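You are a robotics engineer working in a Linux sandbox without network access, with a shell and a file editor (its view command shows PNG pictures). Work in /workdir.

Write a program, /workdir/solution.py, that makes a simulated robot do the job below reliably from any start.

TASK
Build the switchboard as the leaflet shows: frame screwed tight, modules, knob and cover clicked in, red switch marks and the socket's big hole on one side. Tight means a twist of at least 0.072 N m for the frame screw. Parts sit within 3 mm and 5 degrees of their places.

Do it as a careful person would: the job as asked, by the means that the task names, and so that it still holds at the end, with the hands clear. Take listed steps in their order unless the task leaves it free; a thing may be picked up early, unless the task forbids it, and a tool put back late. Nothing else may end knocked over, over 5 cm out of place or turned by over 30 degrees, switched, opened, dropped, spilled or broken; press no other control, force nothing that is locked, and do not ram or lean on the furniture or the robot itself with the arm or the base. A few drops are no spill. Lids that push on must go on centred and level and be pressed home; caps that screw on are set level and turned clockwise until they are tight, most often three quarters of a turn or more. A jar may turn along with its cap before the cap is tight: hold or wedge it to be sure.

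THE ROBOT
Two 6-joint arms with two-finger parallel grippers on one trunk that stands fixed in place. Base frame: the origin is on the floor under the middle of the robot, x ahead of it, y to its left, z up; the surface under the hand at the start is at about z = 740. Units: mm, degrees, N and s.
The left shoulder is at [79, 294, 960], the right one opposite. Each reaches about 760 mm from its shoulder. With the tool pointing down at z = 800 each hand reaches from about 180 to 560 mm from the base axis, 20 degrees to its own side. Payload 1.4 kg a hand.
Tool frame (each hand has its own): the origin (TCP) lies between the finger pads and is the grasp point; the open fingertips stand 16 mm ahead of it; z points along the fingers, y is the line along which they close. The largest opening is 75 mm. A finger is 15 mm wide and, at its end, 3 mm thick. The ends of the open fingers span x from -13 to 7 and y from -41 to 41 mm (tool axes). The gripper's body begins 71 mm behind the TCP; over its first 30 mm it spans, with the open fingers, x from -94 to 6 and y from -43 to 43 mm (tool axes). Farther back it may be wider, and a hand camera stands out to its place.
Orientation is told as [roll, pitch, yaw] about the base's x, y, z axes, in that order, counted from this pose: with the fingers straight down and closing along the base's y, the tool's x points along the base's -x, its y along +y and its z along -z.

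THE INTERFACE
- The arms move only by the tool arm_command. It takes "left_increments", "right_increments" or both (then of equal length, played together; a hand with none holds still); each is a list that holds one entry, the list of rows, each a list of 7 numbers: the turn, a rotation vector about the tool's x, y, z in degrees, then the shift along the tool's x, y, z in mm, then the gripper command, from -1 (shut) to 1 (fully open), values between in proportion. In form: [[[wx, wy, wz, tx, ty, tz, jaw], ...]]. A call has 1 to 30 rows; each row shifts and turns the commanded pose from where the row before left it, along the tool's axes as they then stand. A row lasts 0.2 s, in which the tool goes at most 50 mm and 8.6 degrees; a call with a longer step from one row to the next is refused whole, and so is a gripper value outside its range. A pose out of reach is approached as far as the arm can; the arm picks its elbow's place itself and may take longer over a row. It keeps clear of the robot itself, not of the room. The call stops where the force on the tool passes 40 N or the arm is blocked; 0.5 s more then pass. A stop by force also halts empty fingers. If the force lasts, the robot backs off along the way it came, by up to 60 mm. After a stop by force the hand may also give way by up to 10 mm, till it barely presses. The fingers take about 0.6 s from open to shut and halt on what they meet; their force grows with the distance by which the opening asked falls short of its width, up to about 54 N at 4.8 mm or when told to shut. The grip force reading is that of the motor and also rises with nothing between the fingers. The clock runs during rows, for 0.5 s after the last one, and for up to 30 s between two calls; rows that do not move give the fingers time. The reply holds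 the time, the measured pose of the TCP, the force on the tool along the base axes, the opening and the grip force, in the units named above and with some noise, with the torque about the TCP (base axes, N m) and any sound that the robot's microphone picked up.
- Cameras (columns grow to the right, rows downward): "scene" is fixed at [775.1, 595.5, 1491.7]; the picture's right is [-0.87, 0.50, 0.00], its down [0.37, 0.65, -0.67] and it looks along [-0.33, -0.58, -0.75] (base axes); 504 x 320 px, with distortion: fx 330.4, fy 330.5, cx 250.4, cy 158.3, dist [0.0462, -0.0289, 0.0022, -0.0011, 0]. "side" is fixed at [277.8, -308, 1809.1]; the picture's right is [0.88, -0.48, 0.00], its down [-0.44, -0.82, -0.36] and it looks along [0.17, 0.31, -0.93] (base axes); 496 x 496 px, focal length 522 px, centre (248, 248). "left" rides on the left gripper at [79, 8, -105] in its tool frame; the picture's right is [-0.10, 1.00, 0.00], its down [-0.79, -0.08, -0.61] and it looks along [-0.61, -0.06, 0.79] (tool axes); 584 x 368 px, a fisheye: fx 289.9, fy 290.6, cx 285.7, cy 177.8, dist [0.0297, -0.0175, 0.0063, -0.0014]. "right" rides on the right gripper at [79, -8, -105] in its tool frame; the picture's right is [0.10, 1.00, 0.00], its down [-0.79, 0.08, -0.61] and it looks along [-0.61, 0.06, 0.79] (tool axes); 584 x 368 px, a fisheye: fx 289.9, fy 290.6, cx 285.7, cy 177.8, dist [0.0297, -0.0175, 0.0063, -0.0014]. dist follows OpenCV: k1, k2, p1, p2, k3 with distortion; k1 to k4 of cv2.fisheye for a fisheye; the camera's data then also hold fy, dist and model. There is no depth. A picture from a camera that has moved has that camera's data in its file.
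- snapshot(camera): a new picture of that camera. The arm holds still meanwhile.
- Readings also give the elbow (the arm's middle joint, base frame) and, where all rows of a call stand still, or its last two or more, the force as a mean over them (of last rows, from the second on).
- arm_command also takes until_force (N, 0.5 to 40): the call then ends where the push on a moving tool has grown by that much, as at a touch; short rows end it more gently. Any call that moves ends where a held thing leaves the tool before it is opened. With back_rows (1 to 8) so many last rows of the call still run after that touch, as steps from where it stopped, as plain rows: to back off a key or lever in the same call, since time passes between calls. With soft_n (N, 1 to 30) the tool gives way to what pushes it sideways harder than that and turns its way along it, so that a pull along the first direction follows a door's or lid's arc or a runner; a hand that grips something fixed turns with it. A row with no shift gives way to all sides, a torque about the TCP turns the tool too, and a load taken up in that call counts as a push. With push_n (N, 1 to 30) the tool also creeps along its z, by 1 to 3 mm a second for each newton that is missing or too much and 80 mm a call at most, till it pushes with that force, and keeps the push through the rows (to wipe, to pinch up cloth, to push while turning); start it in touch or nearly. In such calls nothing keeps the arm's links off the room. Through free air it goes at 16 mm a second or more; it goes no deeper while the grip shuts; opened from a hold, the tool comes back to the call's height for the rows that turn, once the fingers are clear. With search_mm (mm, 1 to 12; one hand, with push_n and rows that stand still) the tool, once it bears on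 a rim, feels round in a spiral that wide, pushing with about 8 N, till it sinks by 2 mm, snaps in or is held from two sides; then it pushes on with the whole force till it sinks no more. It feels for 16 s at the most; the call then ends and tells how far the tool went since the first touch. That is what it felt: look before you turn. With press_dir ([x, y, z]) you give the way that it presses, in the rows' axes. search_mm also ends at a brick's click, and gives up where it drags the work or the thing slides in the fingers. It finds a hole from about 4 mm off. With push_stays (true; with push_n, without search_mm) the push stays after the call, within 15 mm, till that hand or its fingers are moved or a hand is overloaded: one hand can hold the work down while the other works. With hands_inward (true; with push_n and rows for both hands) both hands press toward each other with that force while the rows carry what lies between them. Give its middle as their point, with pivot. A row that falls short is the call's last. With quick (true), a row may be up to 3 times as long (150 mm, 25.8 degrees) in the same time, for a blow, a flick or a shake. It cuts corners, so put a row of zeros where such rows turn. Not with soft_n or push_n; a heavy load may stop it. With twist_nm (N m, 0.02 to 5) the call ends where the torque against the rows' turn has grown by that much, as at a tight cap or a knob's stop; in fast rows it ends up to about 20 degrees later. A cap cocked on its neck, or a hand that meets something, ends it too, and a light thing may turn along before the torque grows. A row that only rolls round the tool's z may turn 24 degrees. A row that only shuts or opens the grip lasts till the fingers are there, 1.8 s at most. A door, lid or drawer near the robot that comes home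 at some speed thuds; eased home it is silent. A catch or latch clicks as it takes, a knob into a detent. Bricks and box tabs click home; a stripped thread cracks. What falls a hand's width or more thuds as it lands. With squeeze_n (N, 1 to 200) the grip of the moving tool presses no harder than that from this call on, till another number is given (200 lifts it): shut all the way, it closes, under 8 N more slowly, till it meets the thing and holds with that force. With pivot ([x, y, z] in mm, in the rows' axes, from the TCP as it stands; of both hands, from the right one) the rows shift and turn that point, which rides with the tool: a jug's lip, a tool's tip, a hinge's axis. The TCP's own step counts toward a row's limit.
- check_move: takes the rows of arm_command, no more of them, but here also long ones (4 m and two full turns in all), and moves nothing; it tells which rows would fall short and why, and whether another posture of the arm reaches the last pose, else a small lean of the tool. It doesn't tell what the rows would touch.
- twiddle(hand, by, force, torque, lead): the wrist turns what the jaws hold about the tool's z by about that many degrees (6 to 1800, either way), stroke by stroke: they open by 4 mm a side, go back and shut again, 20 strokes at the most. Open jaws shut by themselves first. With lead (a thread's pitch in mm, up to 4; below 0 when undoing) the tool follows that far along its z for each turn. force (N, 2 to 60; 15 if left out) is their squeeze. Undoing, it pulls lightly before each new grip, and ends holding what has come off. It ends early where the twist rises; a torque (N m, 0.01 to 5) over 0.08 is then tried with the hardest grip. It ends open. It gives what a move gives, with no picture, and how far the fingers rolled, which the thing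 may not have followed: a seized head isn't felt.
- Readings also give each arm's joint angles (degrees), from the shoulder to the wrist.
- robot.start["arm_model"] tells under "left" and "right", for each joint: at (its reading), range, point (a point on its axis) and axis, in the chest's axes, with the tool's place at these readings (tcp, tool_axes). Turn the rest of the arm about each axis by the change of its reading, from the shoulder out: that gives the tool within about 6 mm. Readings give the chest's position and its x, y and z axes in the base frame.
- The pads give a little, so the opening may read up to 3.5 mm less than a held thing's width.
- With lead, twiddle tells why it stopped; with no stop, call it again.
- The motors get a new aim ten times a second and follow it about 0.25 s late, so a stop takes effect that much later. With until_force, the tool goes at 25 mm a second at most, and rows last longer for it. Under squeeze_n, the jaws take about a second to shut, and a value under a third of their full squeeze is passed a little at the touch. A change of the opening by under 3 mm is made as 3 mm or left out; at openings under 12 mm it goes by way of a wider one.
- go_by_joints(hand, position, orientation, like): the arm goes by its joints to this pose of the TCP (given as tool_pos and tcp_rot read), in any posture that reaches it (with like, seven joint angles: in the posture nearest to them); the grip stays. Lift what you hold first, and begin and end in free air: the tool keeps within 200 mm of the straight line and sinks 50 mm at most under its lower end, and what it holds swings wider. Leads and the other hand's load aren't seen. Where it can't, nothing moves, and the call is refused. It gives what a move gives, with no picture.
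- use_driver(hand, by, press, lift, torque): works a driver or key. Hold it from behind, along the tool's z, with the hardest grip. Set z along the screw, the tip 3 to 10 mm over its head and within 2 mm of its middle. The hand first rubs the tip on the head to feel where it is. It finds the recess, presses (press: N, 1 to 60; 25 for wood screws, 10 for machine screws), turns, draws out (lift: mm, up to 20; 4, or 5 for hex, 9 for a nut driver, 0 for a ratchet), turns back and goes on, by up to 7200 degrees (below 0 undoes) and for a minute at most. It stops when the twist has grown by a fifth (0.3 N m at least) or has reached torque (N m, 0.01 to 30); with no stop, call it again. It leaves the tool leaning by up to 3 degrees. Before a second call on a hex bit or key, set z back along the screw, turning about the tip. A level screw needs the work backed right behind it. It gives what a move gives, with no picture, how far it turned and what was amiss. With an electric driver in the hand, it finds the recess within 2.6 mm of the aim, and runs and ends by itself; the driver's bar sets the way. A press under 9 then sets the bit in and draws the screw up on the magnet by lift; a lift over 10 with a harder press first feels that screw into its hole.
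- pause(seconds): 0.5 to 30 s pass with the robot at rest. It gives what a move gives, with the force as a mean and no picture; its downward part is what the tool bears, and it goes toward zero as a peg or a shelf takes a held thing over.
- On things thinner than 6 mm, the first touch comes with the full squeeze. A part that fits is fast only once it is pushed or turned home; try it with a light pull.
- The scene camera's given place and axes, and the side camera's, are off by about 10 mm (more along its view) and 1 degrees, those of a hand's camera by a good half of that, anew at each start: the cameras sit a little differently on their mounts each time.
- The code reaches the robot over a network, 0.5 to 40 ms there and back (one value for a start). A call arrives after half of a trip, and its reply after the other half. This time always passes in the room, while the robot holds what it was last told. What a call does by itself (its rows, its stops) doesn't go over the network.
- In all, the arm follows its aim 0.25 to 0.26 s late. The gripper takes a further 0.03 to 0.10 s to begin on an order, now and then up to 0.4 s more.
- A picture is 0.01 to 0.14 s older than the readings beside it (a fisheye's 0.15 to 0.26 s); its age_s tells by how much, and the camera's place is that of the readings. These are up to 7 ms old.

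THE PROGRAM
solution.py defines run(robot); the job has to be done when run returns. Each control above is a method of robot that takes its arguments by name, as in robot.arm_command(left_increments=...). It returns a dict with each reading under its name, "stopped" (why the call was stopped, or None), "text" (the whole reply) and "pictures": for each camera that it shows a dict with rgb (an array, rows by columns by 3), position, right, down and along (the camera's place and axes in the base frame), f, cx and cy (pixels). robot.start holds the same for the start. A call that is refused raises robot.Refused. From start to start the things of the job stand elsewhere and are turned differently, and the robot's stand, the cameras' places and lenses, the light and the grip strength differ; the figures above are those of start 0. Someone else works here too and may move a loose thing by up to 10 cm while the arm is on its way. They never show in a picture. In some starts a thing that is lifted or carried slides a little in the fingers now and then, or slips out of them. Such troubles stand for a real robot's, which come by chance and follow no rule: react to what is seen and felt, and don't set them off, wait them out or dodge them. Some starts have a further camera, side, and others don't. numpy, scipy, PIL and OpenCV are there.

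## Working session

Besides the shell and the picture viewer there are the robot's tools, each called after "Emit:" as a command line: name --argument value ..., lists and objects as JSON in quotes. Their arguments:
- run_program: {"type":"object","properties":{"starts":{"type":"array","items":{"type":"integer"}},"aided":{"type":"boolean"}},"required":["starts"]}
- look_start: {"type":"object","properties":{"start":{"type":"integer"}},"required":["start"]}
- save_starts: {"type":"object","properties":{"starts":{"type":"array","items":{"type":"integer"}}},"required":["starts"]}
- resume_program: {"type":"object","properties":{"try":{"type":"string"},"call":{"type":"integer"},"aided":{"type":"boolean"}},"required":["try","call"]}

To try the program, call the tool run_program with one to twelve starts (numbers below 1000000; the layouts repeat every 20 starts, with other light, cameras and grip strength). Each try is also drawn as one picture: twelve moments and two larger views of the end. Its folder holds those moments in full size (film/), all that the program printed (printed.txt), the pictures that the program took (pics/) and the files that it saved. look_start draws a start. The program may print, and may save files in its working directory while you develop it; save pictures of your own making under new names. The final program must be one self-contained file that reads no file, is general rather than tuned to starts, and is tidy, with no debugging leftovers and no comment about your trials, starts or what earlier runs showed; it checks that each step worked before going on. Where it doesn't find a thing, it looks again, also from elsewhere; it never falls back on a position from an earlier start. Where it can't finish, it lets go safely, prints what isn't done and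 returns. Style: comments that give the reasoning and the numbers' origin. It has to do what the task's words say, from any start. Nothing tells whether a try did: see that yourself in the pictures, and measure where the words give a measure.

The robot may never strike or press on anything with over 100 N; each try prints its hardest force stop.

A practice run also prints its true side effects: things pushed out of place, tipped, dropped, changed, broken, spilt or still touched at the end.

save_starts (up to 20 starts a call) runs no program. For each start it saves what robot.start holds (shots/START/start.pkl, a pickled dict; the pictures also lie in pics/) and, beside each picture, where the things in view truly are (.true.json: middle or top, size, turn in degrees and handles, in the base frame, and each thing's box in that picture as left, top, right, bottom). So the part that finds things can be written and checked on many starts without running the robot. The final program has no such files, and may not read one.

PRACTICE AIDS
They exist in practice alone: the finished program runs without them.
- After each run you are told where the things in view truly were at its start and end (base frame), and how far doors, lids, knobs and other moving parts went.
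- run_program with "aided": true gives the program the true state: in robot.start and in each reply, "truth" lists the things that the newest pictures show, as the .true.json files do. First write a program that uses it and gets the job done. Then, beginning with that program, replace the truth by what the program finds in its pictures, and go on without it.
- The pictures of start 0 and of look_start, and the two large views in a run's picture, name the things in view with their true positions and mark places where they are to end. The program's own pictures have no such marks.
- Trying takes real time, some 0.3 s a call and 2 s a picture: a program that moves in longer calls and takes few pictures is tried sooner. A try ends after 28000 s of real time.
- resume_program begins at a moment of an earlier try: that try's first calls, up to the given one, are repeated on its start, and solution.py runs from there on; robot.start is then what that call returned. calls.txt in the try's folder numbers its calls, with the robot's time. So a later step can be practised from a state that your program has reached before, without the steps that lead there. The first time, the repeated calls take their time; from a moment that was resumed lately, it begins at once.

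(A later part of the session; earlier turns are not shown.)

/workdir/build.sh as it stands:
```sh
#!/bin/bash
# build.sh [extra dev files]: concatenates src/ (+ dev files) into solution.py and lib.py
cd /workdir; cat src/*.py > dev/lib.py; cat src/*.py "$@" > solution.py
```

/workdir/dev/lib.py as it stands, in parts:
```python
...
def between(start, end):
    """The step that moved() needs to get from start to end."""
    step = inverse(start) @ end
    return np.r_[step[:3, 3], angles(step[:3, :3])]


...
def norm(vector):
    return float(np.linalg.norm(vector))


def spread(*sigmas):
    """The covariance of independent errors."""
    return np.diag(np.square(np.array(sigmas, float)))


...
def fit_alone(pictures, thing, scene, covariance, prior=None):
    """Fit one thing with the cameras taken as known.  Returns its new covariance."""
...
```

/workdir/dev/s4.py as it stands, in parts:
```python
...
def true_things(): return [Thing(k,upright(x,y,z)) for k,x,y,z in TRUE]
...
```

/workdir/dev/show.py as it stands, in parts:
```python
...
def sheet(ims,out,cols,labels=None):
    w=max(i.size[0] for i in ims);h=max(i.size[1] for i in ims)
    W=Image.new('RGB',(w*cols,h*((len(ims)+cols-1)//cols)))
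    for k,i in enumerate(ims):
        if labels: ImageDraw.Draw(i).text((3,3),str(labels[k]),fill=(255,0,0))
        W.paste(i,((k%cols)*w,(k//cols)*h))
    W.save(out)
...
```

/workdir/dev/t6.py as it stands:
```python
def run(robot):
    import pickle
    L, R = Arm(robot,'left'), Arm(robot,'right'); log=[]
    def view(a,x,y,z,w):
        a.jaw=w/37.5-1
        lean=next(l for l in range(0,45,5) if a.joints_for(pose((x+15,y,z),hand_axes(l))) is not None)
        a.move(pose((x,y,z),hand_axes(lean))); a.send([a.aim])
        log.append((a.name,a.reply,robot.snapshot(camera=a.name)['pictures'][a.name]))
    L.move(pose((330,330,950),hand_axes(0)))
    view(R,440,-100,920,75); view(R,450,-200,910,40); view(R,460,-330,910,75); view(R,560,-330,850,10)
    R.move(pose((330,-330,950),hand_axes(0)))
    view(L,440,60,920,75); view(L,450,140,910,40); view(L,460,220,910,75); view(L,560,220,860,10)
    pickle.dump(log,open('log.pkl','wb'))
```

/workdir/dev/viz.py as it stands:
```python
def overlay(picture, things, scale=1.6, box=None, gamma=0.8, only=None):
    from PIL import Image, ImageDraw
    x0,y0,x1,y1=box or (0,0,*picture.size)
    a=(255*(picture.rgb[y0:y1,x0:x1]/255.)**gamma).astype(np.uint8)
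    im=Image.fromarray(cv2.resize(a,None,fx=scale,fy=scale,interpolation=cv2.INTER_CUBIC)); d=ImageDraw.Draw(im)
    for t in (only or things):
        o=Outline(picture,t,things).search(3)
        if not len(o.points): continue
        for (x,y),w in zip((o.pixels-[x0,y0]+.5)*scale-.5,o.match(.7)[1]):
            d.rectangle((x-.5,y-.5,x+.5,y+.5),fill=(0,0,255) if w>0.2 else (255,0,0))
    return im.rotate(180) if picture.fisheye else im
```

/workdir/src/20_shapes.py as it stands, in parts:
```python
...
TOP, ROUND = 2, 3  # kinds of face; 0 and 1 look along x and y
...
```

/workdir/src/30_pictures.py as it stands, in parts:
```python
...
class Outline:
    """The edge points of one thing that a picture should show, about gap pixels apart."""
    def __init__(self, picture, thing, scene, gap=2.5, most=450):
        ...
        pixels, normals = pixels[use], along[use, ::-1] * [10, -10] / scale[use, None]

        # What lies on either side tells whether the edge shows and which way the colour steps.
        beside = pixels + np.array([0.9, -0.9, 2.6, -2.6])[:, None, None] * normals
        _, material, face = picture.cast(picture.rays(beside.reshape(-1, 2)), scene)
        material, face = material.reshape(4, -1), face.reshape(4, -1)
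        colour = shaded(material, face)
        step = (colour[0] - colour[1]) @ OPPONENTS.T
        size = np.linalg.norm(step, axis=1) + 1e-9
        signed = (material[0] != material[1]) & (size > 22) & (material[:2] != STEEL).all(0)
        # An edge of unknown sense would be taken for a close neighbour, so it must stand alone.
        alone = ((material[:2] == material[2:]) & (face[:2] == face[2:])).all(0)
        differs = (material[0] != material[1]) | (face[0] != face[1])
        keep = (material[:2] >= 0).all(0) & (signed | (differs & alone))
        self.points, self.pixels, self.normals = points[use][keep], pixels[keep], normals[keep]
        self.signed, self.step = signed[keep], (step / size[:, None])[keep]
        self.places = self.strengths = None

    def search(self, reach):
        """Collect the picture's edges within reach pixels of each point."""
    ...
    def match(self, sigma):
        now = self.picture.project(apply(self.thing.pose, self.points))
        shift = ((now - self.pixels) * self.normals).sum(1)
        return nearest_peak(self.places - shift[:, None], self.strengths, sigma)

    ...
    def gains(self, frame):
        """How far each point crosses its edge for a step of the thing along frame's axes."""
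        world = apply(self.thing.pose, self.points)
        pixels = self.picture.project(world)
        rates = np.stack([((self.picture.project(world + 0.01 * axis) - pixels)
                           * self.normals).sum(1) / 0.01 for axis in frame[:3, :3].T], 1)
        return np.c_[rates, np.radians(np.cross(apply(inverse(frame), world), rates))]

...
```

```bash
cd /workdir/dev; cat > z5.py <<'E'
from s4 import *
import collections
np.set_printoptions(precision=2,suppress=True,linewidth=200)
L=pickle.load(open('loc.pkl','rb')); T=true_things()
Q=collections.defaultdict(list)
for s in L:
    for t in T[:8]+T[-4:]:
        p=t.pose; fit_alone(L[s],t,T,spread(2,2,2,1,1,1)); Q[t.kind].append(np.r_[t.quality,between(p,t.pose)]); t.pose=p
for k,v in Q.items(): print(k,np.mean(v,0),np.std(v,0)[:4])
if len(sys.argv)>1:
  for t in T:
    if t.kind not in sys.argv[1:]: continue
    G=collections.defaultdict(list)
    for s in L:
      for P in L[s]:
        o=Outline(P,t,T).search(3)
        if not len(o.points): continue
        off,sup=o.match(1.0); g=o.gains(t.pose)[:,:3]
        for p,f,w,gg,sg in zip(o.points,off,sup,g,o.signed):
            i=np.argmin(np.linalg.norm(t.shape.points-p,axis=1)); tg=t.shape.tangents[i]; ax=np.argmax(abs(tg))
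            if abs(tg[ax])<0.999: continue
            key=tuple('*' if j==ax else round(float(p[j]),1) for j in range(3)); j=1 if ax==0 else 0
            G[key].append((w>0.2,f*np.sign(gg[j]),abs(gg[j]),sg))
    for k in sorted(G,key=str):
        v=np.array(G[k],float)
        if len(v)>60: print(k,len(v),'match %.2f off px %.2f mm %.2f signed %.1f'%(v[:,0].mean(),np.median(v[v[:,0]>0,1]),np.median(v[v[:,0]>0,1])/np.median(v[:,2]),v[:,3].mean()))
E
python3 z5.py cover; cd ..; python3 - <<'E'
p='src/30_pictures.py'; s=open(p).read()
s=s.replace("""        size = np.linalg.norm(step, axis=1) + 1e-9
""","""        step[(face[:2] != TOP).any(0), 0] *= 0.3  # shadows gather at the foot of a side
        size = np.linalg.norm(step, axis=1) + 1e-9
""").replace("(size > 22)","(size > 15)")
open(p,'w').write(s)
E
./build.sh dev/t6.py; cd dev; python3 z5.py
```

```text
case [ 0.95  0.11  0.01 -0.23 -0.02 -0.37 -0.  ] [0.   0.1  0.02 0.07]
rails [ 0.9  -0.24  0.12  0.01  0.01  0.23  0.03] [0.02 0.13 0.12 0.1 ]
frame [ 0.83  0.13 -0.12 -0.3  -0.06 -0.08 -0.01] [0.02 0.04 0.04 0.03]
cover [ 0.64 -0.22 -0.21 -0.09 -0.04  0.85 -0.07] [0.02 0.11 0.06 0.08]
fuse [ 0.88 -0.02 -0.06  0.15  0.22 -0.01  0.12] [0.04 0.05 0.06 0.06]
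bell [ 0.94  0.05  0.17  0.13  0.24 -0.09 -0.03] [0.02 0.13 0.16 0.08]
indicator [ 0.92  0.18  0.69 -0.46  0.63 -0.13 -0.03] [0.04 0.12 0.22 0.12]
switch [ 0.95  0.04 -0.23  0.23 -0.23 -0.38 -0.01] [0.01 0.05 0.04 0.04]
dimmer [ 0.88 -0.14 -0.01  0.21 -0.37  0.23 -0.11] [0.05 0.07 0.07 0.08]
socket [ 0.94  0.16 -0.33 -0.19 -0.1   0.02 -0.04] [0.04 0.2  0.15 0.13]
knob [ 0.9   0.02 -0.02 -0.08 -0.12 -0.13  0.  ] [0.03 0.08 0.03 0.09]
block [ 0.9  -0.22 -0.18  0.12 -0.39 -0.27 -0.17] [0.02 0.13 0.04 0.11]
('*', -137.7, 0.0) 180 match 0.46 off px -0.66 mm -2.09 signed 1.0
('*', -137.7, 10.5) 301 match 1.00 off px 0.03 mm 0.08 signed 0.3
('*', -166.0, 0.0) 248 match 0.57 off px -0.21 mm -0.28 signed 1.0
('*', -166.0, 10.5) 549 match 1.00 off px -0.08 mm -0.22 signed 0.7
('*', 137.7, 0.0) 122 match 0.66 off px 0.36 mm 1.26 signed 1.0
('*', 137.7, 10.5) 266 match 1.00 off px -0.15 mm -0.35 signed 0.4
('*', 166.0, 0.0) 272 match 0.48 off px 0.42 mm 0.59 signed 1.0
('*', 166.0, 10.5) 514 match 1.00 off px -0.07 mm -0.18 signed 0.8
(-26.2, '*', 10.5) 1796 match 1.00 off px 0.23 mm 0.48 signed 1.0
(-37.0, '*', 10.5) 347 match 0.22 off px 0.05 mm 0.13 signed 0.0
(-40.0, '*', 0.0) 2351 match 0.44 off px 0.05 mm 0.10 signed 1.0
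(-40.0, '*', 7.8) 275 match 0.99 off px -0.24 mm -0.57 signed 0.0
(26.2, '*', 0.0) 3000 match 0.18 off px -0.41 mm -1.02 signed 1.0
(26.2, '*', 10.5) 1493 match 1.00 off px -0.40 mm -1.03 signed 0.0
(37.0, '*', 10.5) 2145 match 1.00 off px -0.10 mm -0.27 signed 1.0
case [ 0.97  0.13 -0.02 -0.22 -0.03 -0.41  0.  ] [0.   0.08 0.02 0.04]
rails [ 0.93  0.03  0.03  0.14 -0.04 -0.03  0.  ] [0.01 0.11 0.08 0.07]
frame [ 0.83  0.13 -0.12 -0.29 -0.06 -0.07 -0.01] [0.02 0.04 0.05 0.03]
cover [ 0.76 -0.27 -0.16 -0.01 -0.04  0.02 -0.01] [0.03 0.14 0.05 0.06]
fuse [ 0.88 -0.02 -0.06  0.15  0.22 -0.01  0.12] [0.04 0.05 0.07 0.06]
bell [ 0.93  0.05  0.16  0.14  0.22 -0.05 -0.02] [0.02 0.14 0.16 0.08]
indicator [ 0.91  0.26  0.91 -0.54  0.93 -0.16 -0.01] [0.04 0.19 0.22 0.17]
switch [ 0.95  0.04 -0.21  0.22 -0.21 -0.37  0.02] [0.01 0.04 0.03 0.04]
dimmer [ 0.88 -0.18 -0.    0.23 -0.37  0.18 -0.12] [0.04 0.05 0.06 0.08]
socket [ 0.95  0.02 -0.22 -0.05 -0.08  0.1  -0.08] [0.03 0.08 0.16 0.12]
knob [ 0.94  0.    0.01 -0.06 -0.05 -0.12 -0.  ] [0.02 0.07 0.03 0.06]
block [ 0.9  -0.15 -0.18  0.24 -0.2  -0.29  0.03] [0.02 0.13 0.05 0.13]
```

```bash
cd /workdir; ls shots/0/pics start0/pics; python3 -c "
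import json;d=json.load(open('shots/0/pics/000_side.true.json'))
print(json.dumps(d)[:1800])"; cd dev; cat > z6.py <<'E'
from s4 import *
exec(open('viz.py').read()); from show import sheet
L=pickle.load(open('loc.pkl','rb')); T=true_things()
ims=[overlay(L[0][3],T,7,(360,100,500,180),only=T[-1:],gamma=.6),overlay(L[13][3],T,7,(360,100,500,180),only=T[3:4],gamma=.6),overlay(L[17][7],T,7,(80,150,220,230),only=T[-1:],gamma=.6),overlay(L[5][7],T,7,(80,150,220,230),only=T[3:4],gamma=.6)]
sheet(ims,'/workdir/m.png',2)
E
python3 z6.py
```

```text
shots/0/pics:
000_left.json
000_left.png
000_left.true.json
000_right.json
000_right.png
000_right.true.json
000_scene.json
000_scene.png
000_scene.true.json
000_side.json
000_side.png
000_side.true.json

start0/pics:
000_left.json
000_left.png
000_right.json
000_right.png
000_scene.json
000_scene.png
000_side.json
000_side.png
{"time_s": 0.0, "things": [{"name": "module frame", "centre": [575.0, -75.0, 763.0], "size": [314.0, 62.0, 10.0], "yaw": -90.0, "tilt": 0, "foot_top_z": [758.0, 768.0], "box": [272, 203, 377, 342]}, {"name": "fuse module", "centre": [460.0, 145.0, 765.0], "size": [24.0, 50.0, 34.0], "yaw": -90.0, "tilt": 0, "foot_top_z": [748.0, 782.0], "box": [212, 198, 237, 220]}, {"name": "indicator module", "centre": [460.0, 265.0, 765.0], "size": [24.0, 50.0, 34.0], "yaw": -90.0, "tilt": 0, "foot_top_z": [748.0, 781.0], "box": [189, 158, 212, 178]}, {"name": "switch module", "centre": [550.0, 145.0, 765.0], "size": [24.0, 50.0, 34.0], "yaw": -90.0, "tilt": 0, "foot_top_z": [748.0, 782.0], "box": [248, 180, 273, 203]}, {"name": "switch module", "centre": [550.0, 205.0, 765.0], "size": [24.0, 50.0, 34.0], "yaw": -90.0, "tilt": 0, "foot_top_z": [748.0, 782.0], "box": [235, 159, 260, 182]}, {"name": "switch module", "centre":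 [550.0, 265.0, 765.0], "size": [24.0, 50.0, 34.0], "yaw": -90.0, "tilt": 0, "foot_top_z": [748.0, 782.0], "box": [223, 139, 247, 161]}, {"name": "switch module", "centre": [640.0, 205.0, 765.0], "size": [24.0, 50.0, 34.0], "yaw": -90.0, "tilt": 0, "foot_top_z": [748.0, 782.0], "box": [270, 142, 295, 165]}, {"name": "bell module", "centre": [460.0, 205.0, 765.0], "size": [24.0, 50.0, 34.0], "yaw": -90.0, "tilt": 0, "foot_top_z": [748.0, 782.0], "box": [200, 176, 224, 199]}, {"name": "dimmer module", "centre": [460.0, -310.0, 768.0], "size": [49.0, 50.0, 41.0], "yaw": -90.0, "tilt": 0, "foot_top_z": [748.0, 789.0], "box": [318, 380, 355, 416]}, {"name": "socket module", "centre": [460.0, -395.0, 763.0], "size": [49.0, 50.0, 31.0], "yaw": -90.0, "tilt": 0, "foot_top_z": [748.0, 779.0], "box": [342, 421, 380, 459]}, {"name": "dimmer knob", "centre": [545.0, -310.0, 75
```

View /workdir/m.png

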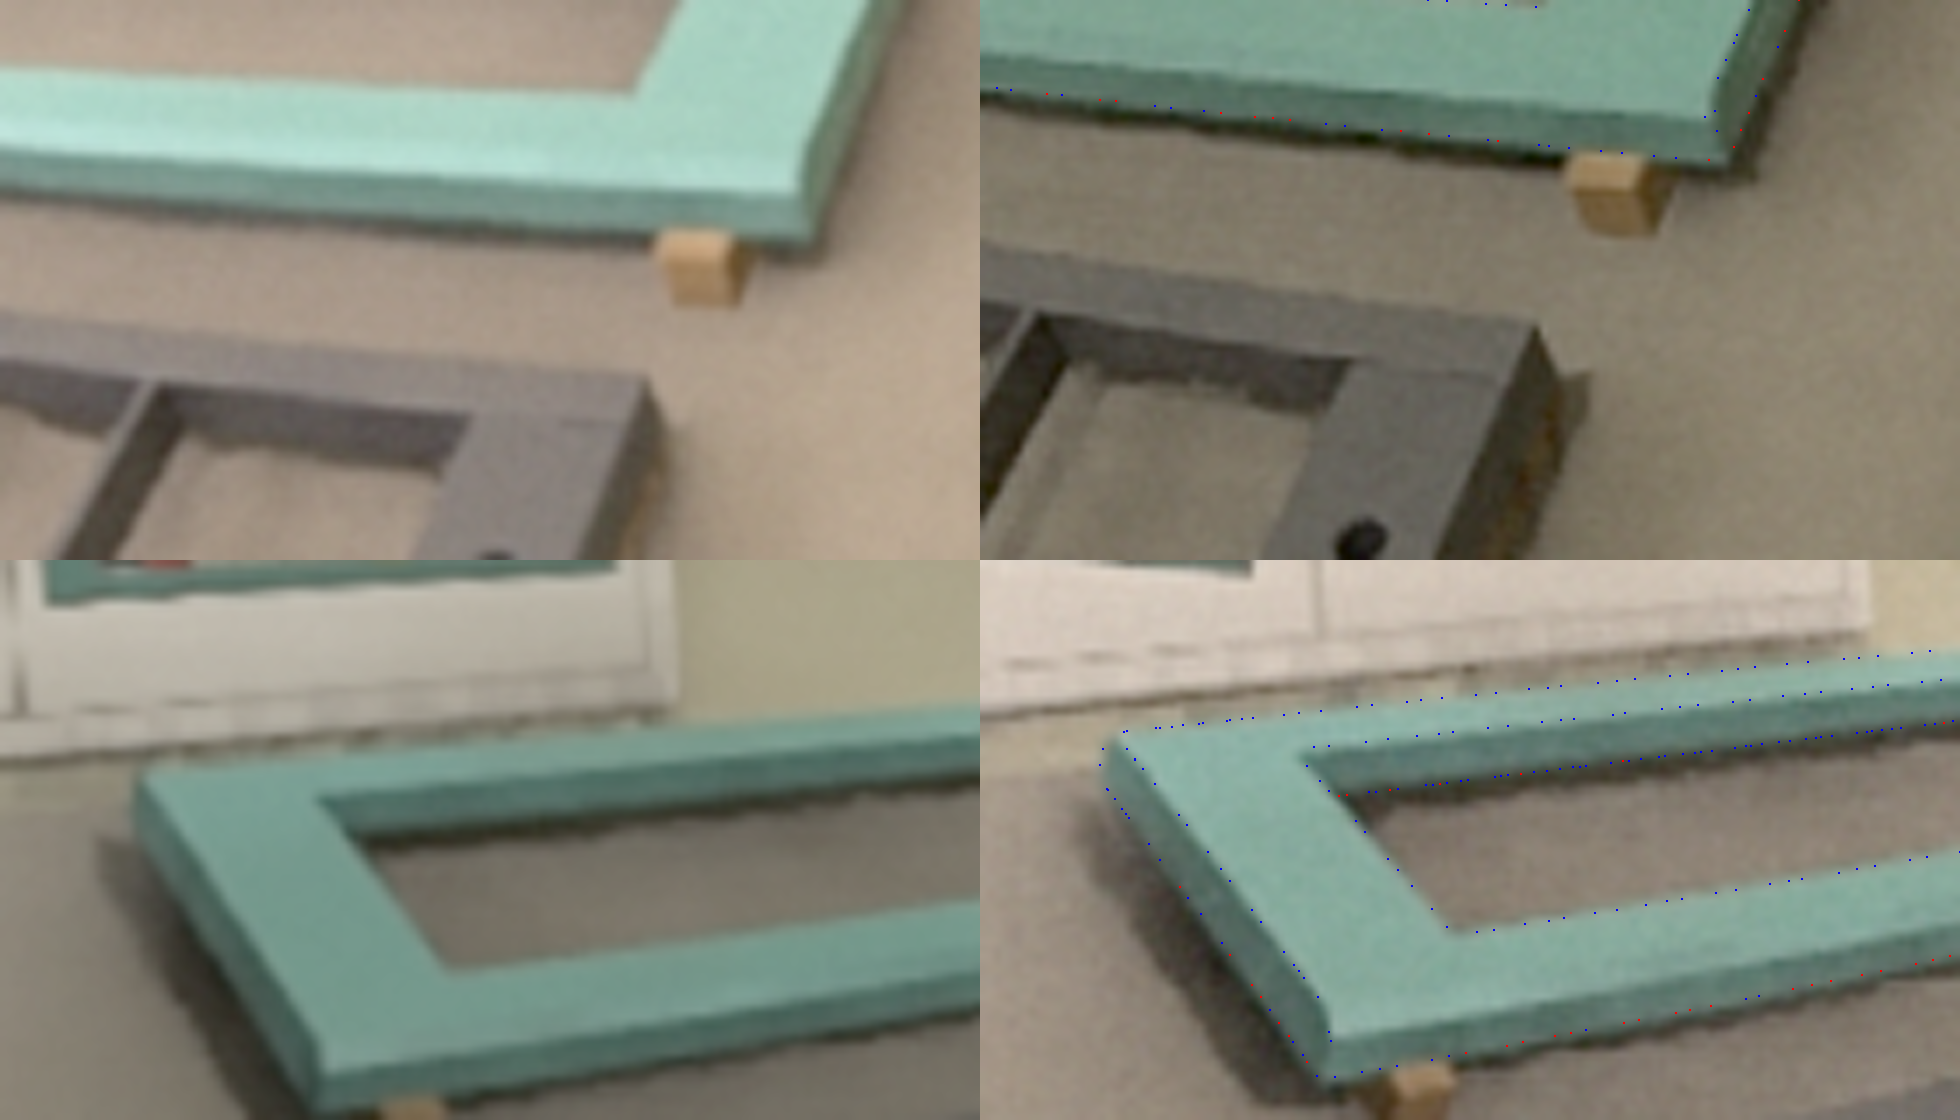

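View /workdir/start0/pics/000_side.png

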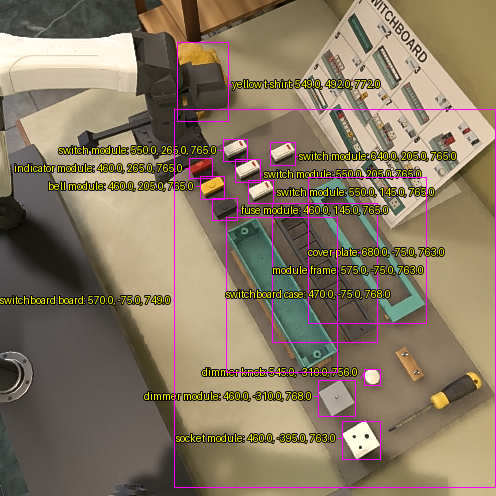

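```bash
cd /workdir; ls runs; cat dev/t4.py dev/t5.py; ls runs/00[789]*/; head -5 runs/010_start0/calls.txt
```

```text
002_start0
003_start0
004_start0
004_start1
004_start2
005_start3
006_start3
007_start3
008_start3
009_start0
009_start10
009_start13
009_start14
009_start17
009_start18
009_start2
009_start4
009_start5
009_start7
010_start0
010_start10
010_start13
010_start17
010_start2
010_start5
def run(robot):
    import os
    print(os.getcwd(), os.path.exists('/workdir/dev/dims.pkl'), os.cpu_count())
    L = Arm(robot, 'left'); K=L.kin; t0=time.time()
    log=[]
    qc=K.ik(L.p,L.R,L.q)[0]
    def path(qs,tag,**kw):
        nonlocal qc
        r=L.cmd(L.rows([K.fk(q) for q in [qc]+list(qs)]),**kw); qc=np.array(qs[-1])
        q=K.ik(L.p,L.R,L.q,lim=False)[0]
        log.append((tag,qc.copy(),q,L.p.copy(),K.fk(qc)[0],L.f,r['time_s']))
    q1=K.ik(np.array([470,0,850.]),rpy_to_R([0,-30,0]),L.q)[0]
    path([qc+(q1-qc)*k/30 for k in range(1,31)],'go')
    for j in range(6):
        st=0.08 if j<3 else 0.15
        for sg,n in ((1,9),(-1,14),(1,9)):
            for k in range(n): path([qc+sg*st*np.eye(6)[j]],'step%d'%j)
    rng=np.random.default_rng(0)
    for mode in ('plain','slow','dith1','dith2'):
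        for k in range(12):
            qt=q1+rng.uniform(-2,2,6)
            amp=np.array([.6,.6,.6,.9,.9,.9])*[1,1,1,1,1,1]
            go=[qc+(qt-qc)*k/3 for k in range(1,4)]
            if mode=='plain': path(go,mode)
            elif mode=='slow': path([qc+(qt-qc)*k/10 for k in range(1,11)],mode)
            elif mode=='dith1': path(go+[qt+amp*(-1)**k*(1-k/10) for k in range(11)],mode)
            else: path(go+[qt+amp*(-1)**(k//2)*(1-(k//2)/10) for k in range(21)],mode)
    pickle.dump(log,open('log.pkl','wb')); print(time.time()-t0, len(log))
def run(robot):
    L = Arm(robot, 'left'); K=L.kin; t0=time.time()
    log=[]
    qc=K.ik(L.p,L.R,L.q)[0]
    def path(qs,tag,**kw):
        nonlocal qc
        r=L.cmd(L.rows([K.fk(q) for q in [qc]+list(qs)]),**kw); qc=np.array(qs[-1])
        q=K.ik(L.p,L.R,L.q,lim=False)[0]
        log.append((tag,qc.copy(),q,{k:v for k,v in r.items() if k not in('pictures','truth')}))
    P=np.array([470,0,850.]); R=rpy_to_R([0,-30,0])
    q1=K.ik(P,R,L.q)[0]
    path([qc+(q1-qc)*k/30 for k in range(1,31)],'go')
    for j in range(6):
        st=0.2
        for sg,n in ((1,5),(-1,9),(1,4)):
            for k in range(n): path([qc+sg*st*np.eye(6)[j]],'step%d'%j)
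    def line(p,n,tag,R=R):
        qt=K.ik(p,R,qc)[0]; path([qc+(qt-qc)*k/n for k in range(1,n+1)],tag)
    for k in range(6):
        line(P+[0,0,25],2,'up'); line(P,4,'down')
    for k in range(6):
        line(P+[-12,12,20],2,'up2'); line(P,4,'down2')
    rng=np.random.default_rng(0)
    for k in range(12):
        d=np.r_[rng.uniform(-3,3,2),0]
        line(P+d+[0,0,25],2,'up3'); line(P+d,4,'down3')
    for k in range(10): line(P+[0,0,-2*k],1,'creep')
    pickle.dump(log,open('log.pkl','wb')); print(time.time()-t0, len(log)); print(log[-1][3]['text'])
runs/007_start3/:
calls.txt
film
film.png
log.pkl
pics
printed.txt
solution.py

runs/008_start3/:
calls.txt
film
film.png
log.pkl
pics
printed.txt
solution.py

runs/009_start0/:
calls.txt
film
film.png
pics
printed.txt
solution.py

runs/009_start10/:
calls.txt
film
film.png
pics
printed.txt
solution.py

runs/009_start13/:
calls.txt
film
film.png
pics
printed.txt
solution.py

runs/009_start14/:
calls.txt
film
film.png
pics
printed.txt
solution.py

runs/009_start17/:
calls.txt
film
film.png
pics
printed.txt
solution.py

runs/009_start18/:
calls.txt
film
film.png
pics
printed.txt
solution.py

runs/009_start2/:
calls.txt
film
film.png
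pics
printed.txt
solution.py

runs/009_start4/:
calls.txt
film
film.png
pics
printed.txt
solution.py

runs/009_start5/:
calls.txt
film
film.png
pics
printed.txt
solution.py

runs/009_start7/:
calls.txt
film
film.png
pics
printed.txt
solution.py
1 1.6 s arm_command
2 4.7 s arm_command
3 5.5 s arm_command
4 5.5 s snapshot
5 6.8 s arm_command
```

```bash
cd /workdir; python3 - <<'E'
import pickle,numpy as np
np.set_printoptions(precision=2,suppress=True,linewidth=220)
L=pickle.load(open('runs/008_start3/log.pkl','rb'))
for j in range(6):
    l=[x for x in L if x[0]=='step%d'%j]
    print(j,'cmd',np.array([x[1][j]-l[0][1][j] for x in l])); print('  lag',np.array([x[1][j]-x[2][j] for x in l]))
for tag in ('up','down','up2','down2','down3','creep'):
    l=[x for x in L if x[0]==tag]; v=np.array([x[1]-x[2] for x in l]); print(tag,v.mean(0),v.std(0))
print(np.array([x[1]-x[2] for x in L if x[0]=='creep'])); print(np.array([x[1] for x in L if x[0]=='creep'])[[0,-1]])
print(L[-1][3]['text'])
E
```

```text
0 cmd [ 0.   0.2  0.4  0.6  0.8  0.6  0.4  0.2  0.  -0.2 -0.4 -0.6 -0.8 -1.  -0.8 -0.6 -0.4 -0.2]
  lag [-0.08 -0.03  0.07 -0.03  0.01 -0.12 -0.14 -0.19 -0.25 -0.27 -0.21 -0.12 -0.21 -0.22 -0.07  0.03  0.13  0.12]
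1 cmd [ 0.   0.2  0.4  0.6  0.8  0.6  0.4  0.2  0.  -0.2 -0.4 -0.6 -0.8 -1.  -0.8 -0.6 -0.4 -0.2]
  lag [ 0.32  0.22  0.49  0.17  0.3   0.05 -0.16 -0.25 -0.4  -0.64 -0.71 -0.84 -0.72 -0.76 -0.48 -0.22  0.03  0.25]
2 cmd [ 0.   0.2  0.4  0.6  0.8  0.6  0.4  0.2  0.  -0.2 -0.4 -0.6 -0.8 -1.  -0.8 -0.6 -0.4 -0.2]
  lag [-0.19 -0.02 -0.05 -0.33 -0.17  0.07  0.29  0.22 -0.01 -0.12  0.24  0.12 -0.34 -0.08  0.    0.21  0.39 -0.05]
3 cmd [ 0.   0.2  0.4  0.6  0.8  0.6  0.4  0.2  0.  -0.2 -0.4 -0.6 -0.8 -1.  -0.8 -0.6 -0.4 -0.2]
  lag [ 0.3   0.23  0.25  0.61  0.79  0.51 -0.09 -0.1  -0.51 -0.28 -0.57 -0.21 -0.46 -0.28  0.08  0.38 -0.25 -0.06]
4 cmd [ 0.   0.2  0.4  0.6  0.8  0.6  0.4  0.2  0.  -0.2 -0.4 -0.6 -0.8 -1.  -0.8 -0.6 -0.4 -0.2]
  lag [ 0.12  0.35  0.08  0.29  0.29  0.21 -0.14 -0.24  0.03 -0.17 -0.29 -0.51 -0.07 -0.25 -0.05  0.15  0.05  0.32]
5 cmd [ 0.   0.2  0.4  0.6  0.8  0.6  0.4  0.2  0.  -0.2 -0.4 -0.6 -0.8 -1.  -0.8 -0.6 -0.4 -0.2]
  lag [ 0.08  0.14  0.07  0.27  0.47  0.25  0.05 -0.13 -0.03 -0.22 -0.41 -0.33 -0.29 -0.24 -0.04  0.12  0.28  0.06]
up [ 0.04 -0.5  -0.43  0.37  0.11  0.11] [0.06 0.09 0.26 0.22 0.03 0.05]
down [ 0.04  0.42  0.21 -0.18  0.08  0.05] [0.05 0.11 0.18 0.16 0.03 0.04]
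up2 [-0.06 -0.57  0.39  0.28 -0.   -0.11] [0.02 0.07 0.13 0.06 0.03 0.02]
down2 [ 0.    0.46 -0.54 -0.01  0.06  0.  ] [0.07 0.14 0.18 0.11 0.05 0.07]
down3 [-0.01  0.5   0.02 -0.07  0.08 -0.04] [0.07 0.09 0.19 0.11 0.1  0.12]
creep [-0.06  0.46  0.1  -0.22  0.08 -0.05] [0.05 0.11 0.14 0.08 0.04 0.04]
[[-0.02  0.23  0.3  -0.18  0.12 -0.08]
 [-0.17  0.37  0.27 -0.2   0.08 -0.01]
 [-0.02  0.48  0.07 -0.17  0.16  0.02]
 [-0.12  0.41  0.24 -0.37  0.04 -0.1 ]
 [-0.06  0.59 -0.01 -0.16  0.05 -0.09]
 [-0.    0.5   0.18 -0.33  0.13 -0.06]
 [-0.07  0.49 -0.05 -0.13  0.06 -0.05]
 [-0.03  0.6  -0.1  -0.18  0.07 -0.01]
 [-0.07  0.38  0.09 -0.31  0.03 -0.1 ]
 [-0.06  0.54 -0.05 -0.18  0.06 -0.04]]
[[ 39.44  42.93  76.89  36.15 108.51  35.46]
 [ 39.44  44.25  78.86  32.86 108.52  35.46]]
time_s: 147.8
left_tool_pos: [469.7, -0.7, 836.1]
left_tcp_rot: [-0.3, -30.2, 0.1]
left_force: [0.2, -0.5, 0.4]
left_wrist_torque: [0.05, 0.04, 0.03]
left_grip_width: 74.9
left_finger_force: 0.1
left_joint angles: [39.5, 43.7, 0.0, 78.9, 33.0, 108.4, 35.5]
left_elbow: [216.1, 171.1, 1151.0]
right_tool_pos: [315.1, -107.8, 972.3]
right_tcp_rot: [0.3, 0.0, 0.1]
right_force: [0.0, 0.4, 0.3]
right_wrist_torque: [-0.01, 0.04, 0.01]
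right_grip_width: 74.9
right_finger_force: 0.1
right_joint angles: [32.6, 18.3, 0.0, 85.0, 76.6, 89.7, 32.5]
right_elbow: [147.2, -243.9, 1210.9]
left joints allow a turn about the tool's z of: [10.0, -80.0]
chest position: [0.1, 0.1, 960.1]
chest axes: [[1.0, 0.0, 0.0], [0.0, 1.0, 0.0], [0.0, 0.0, 1.0]]
```

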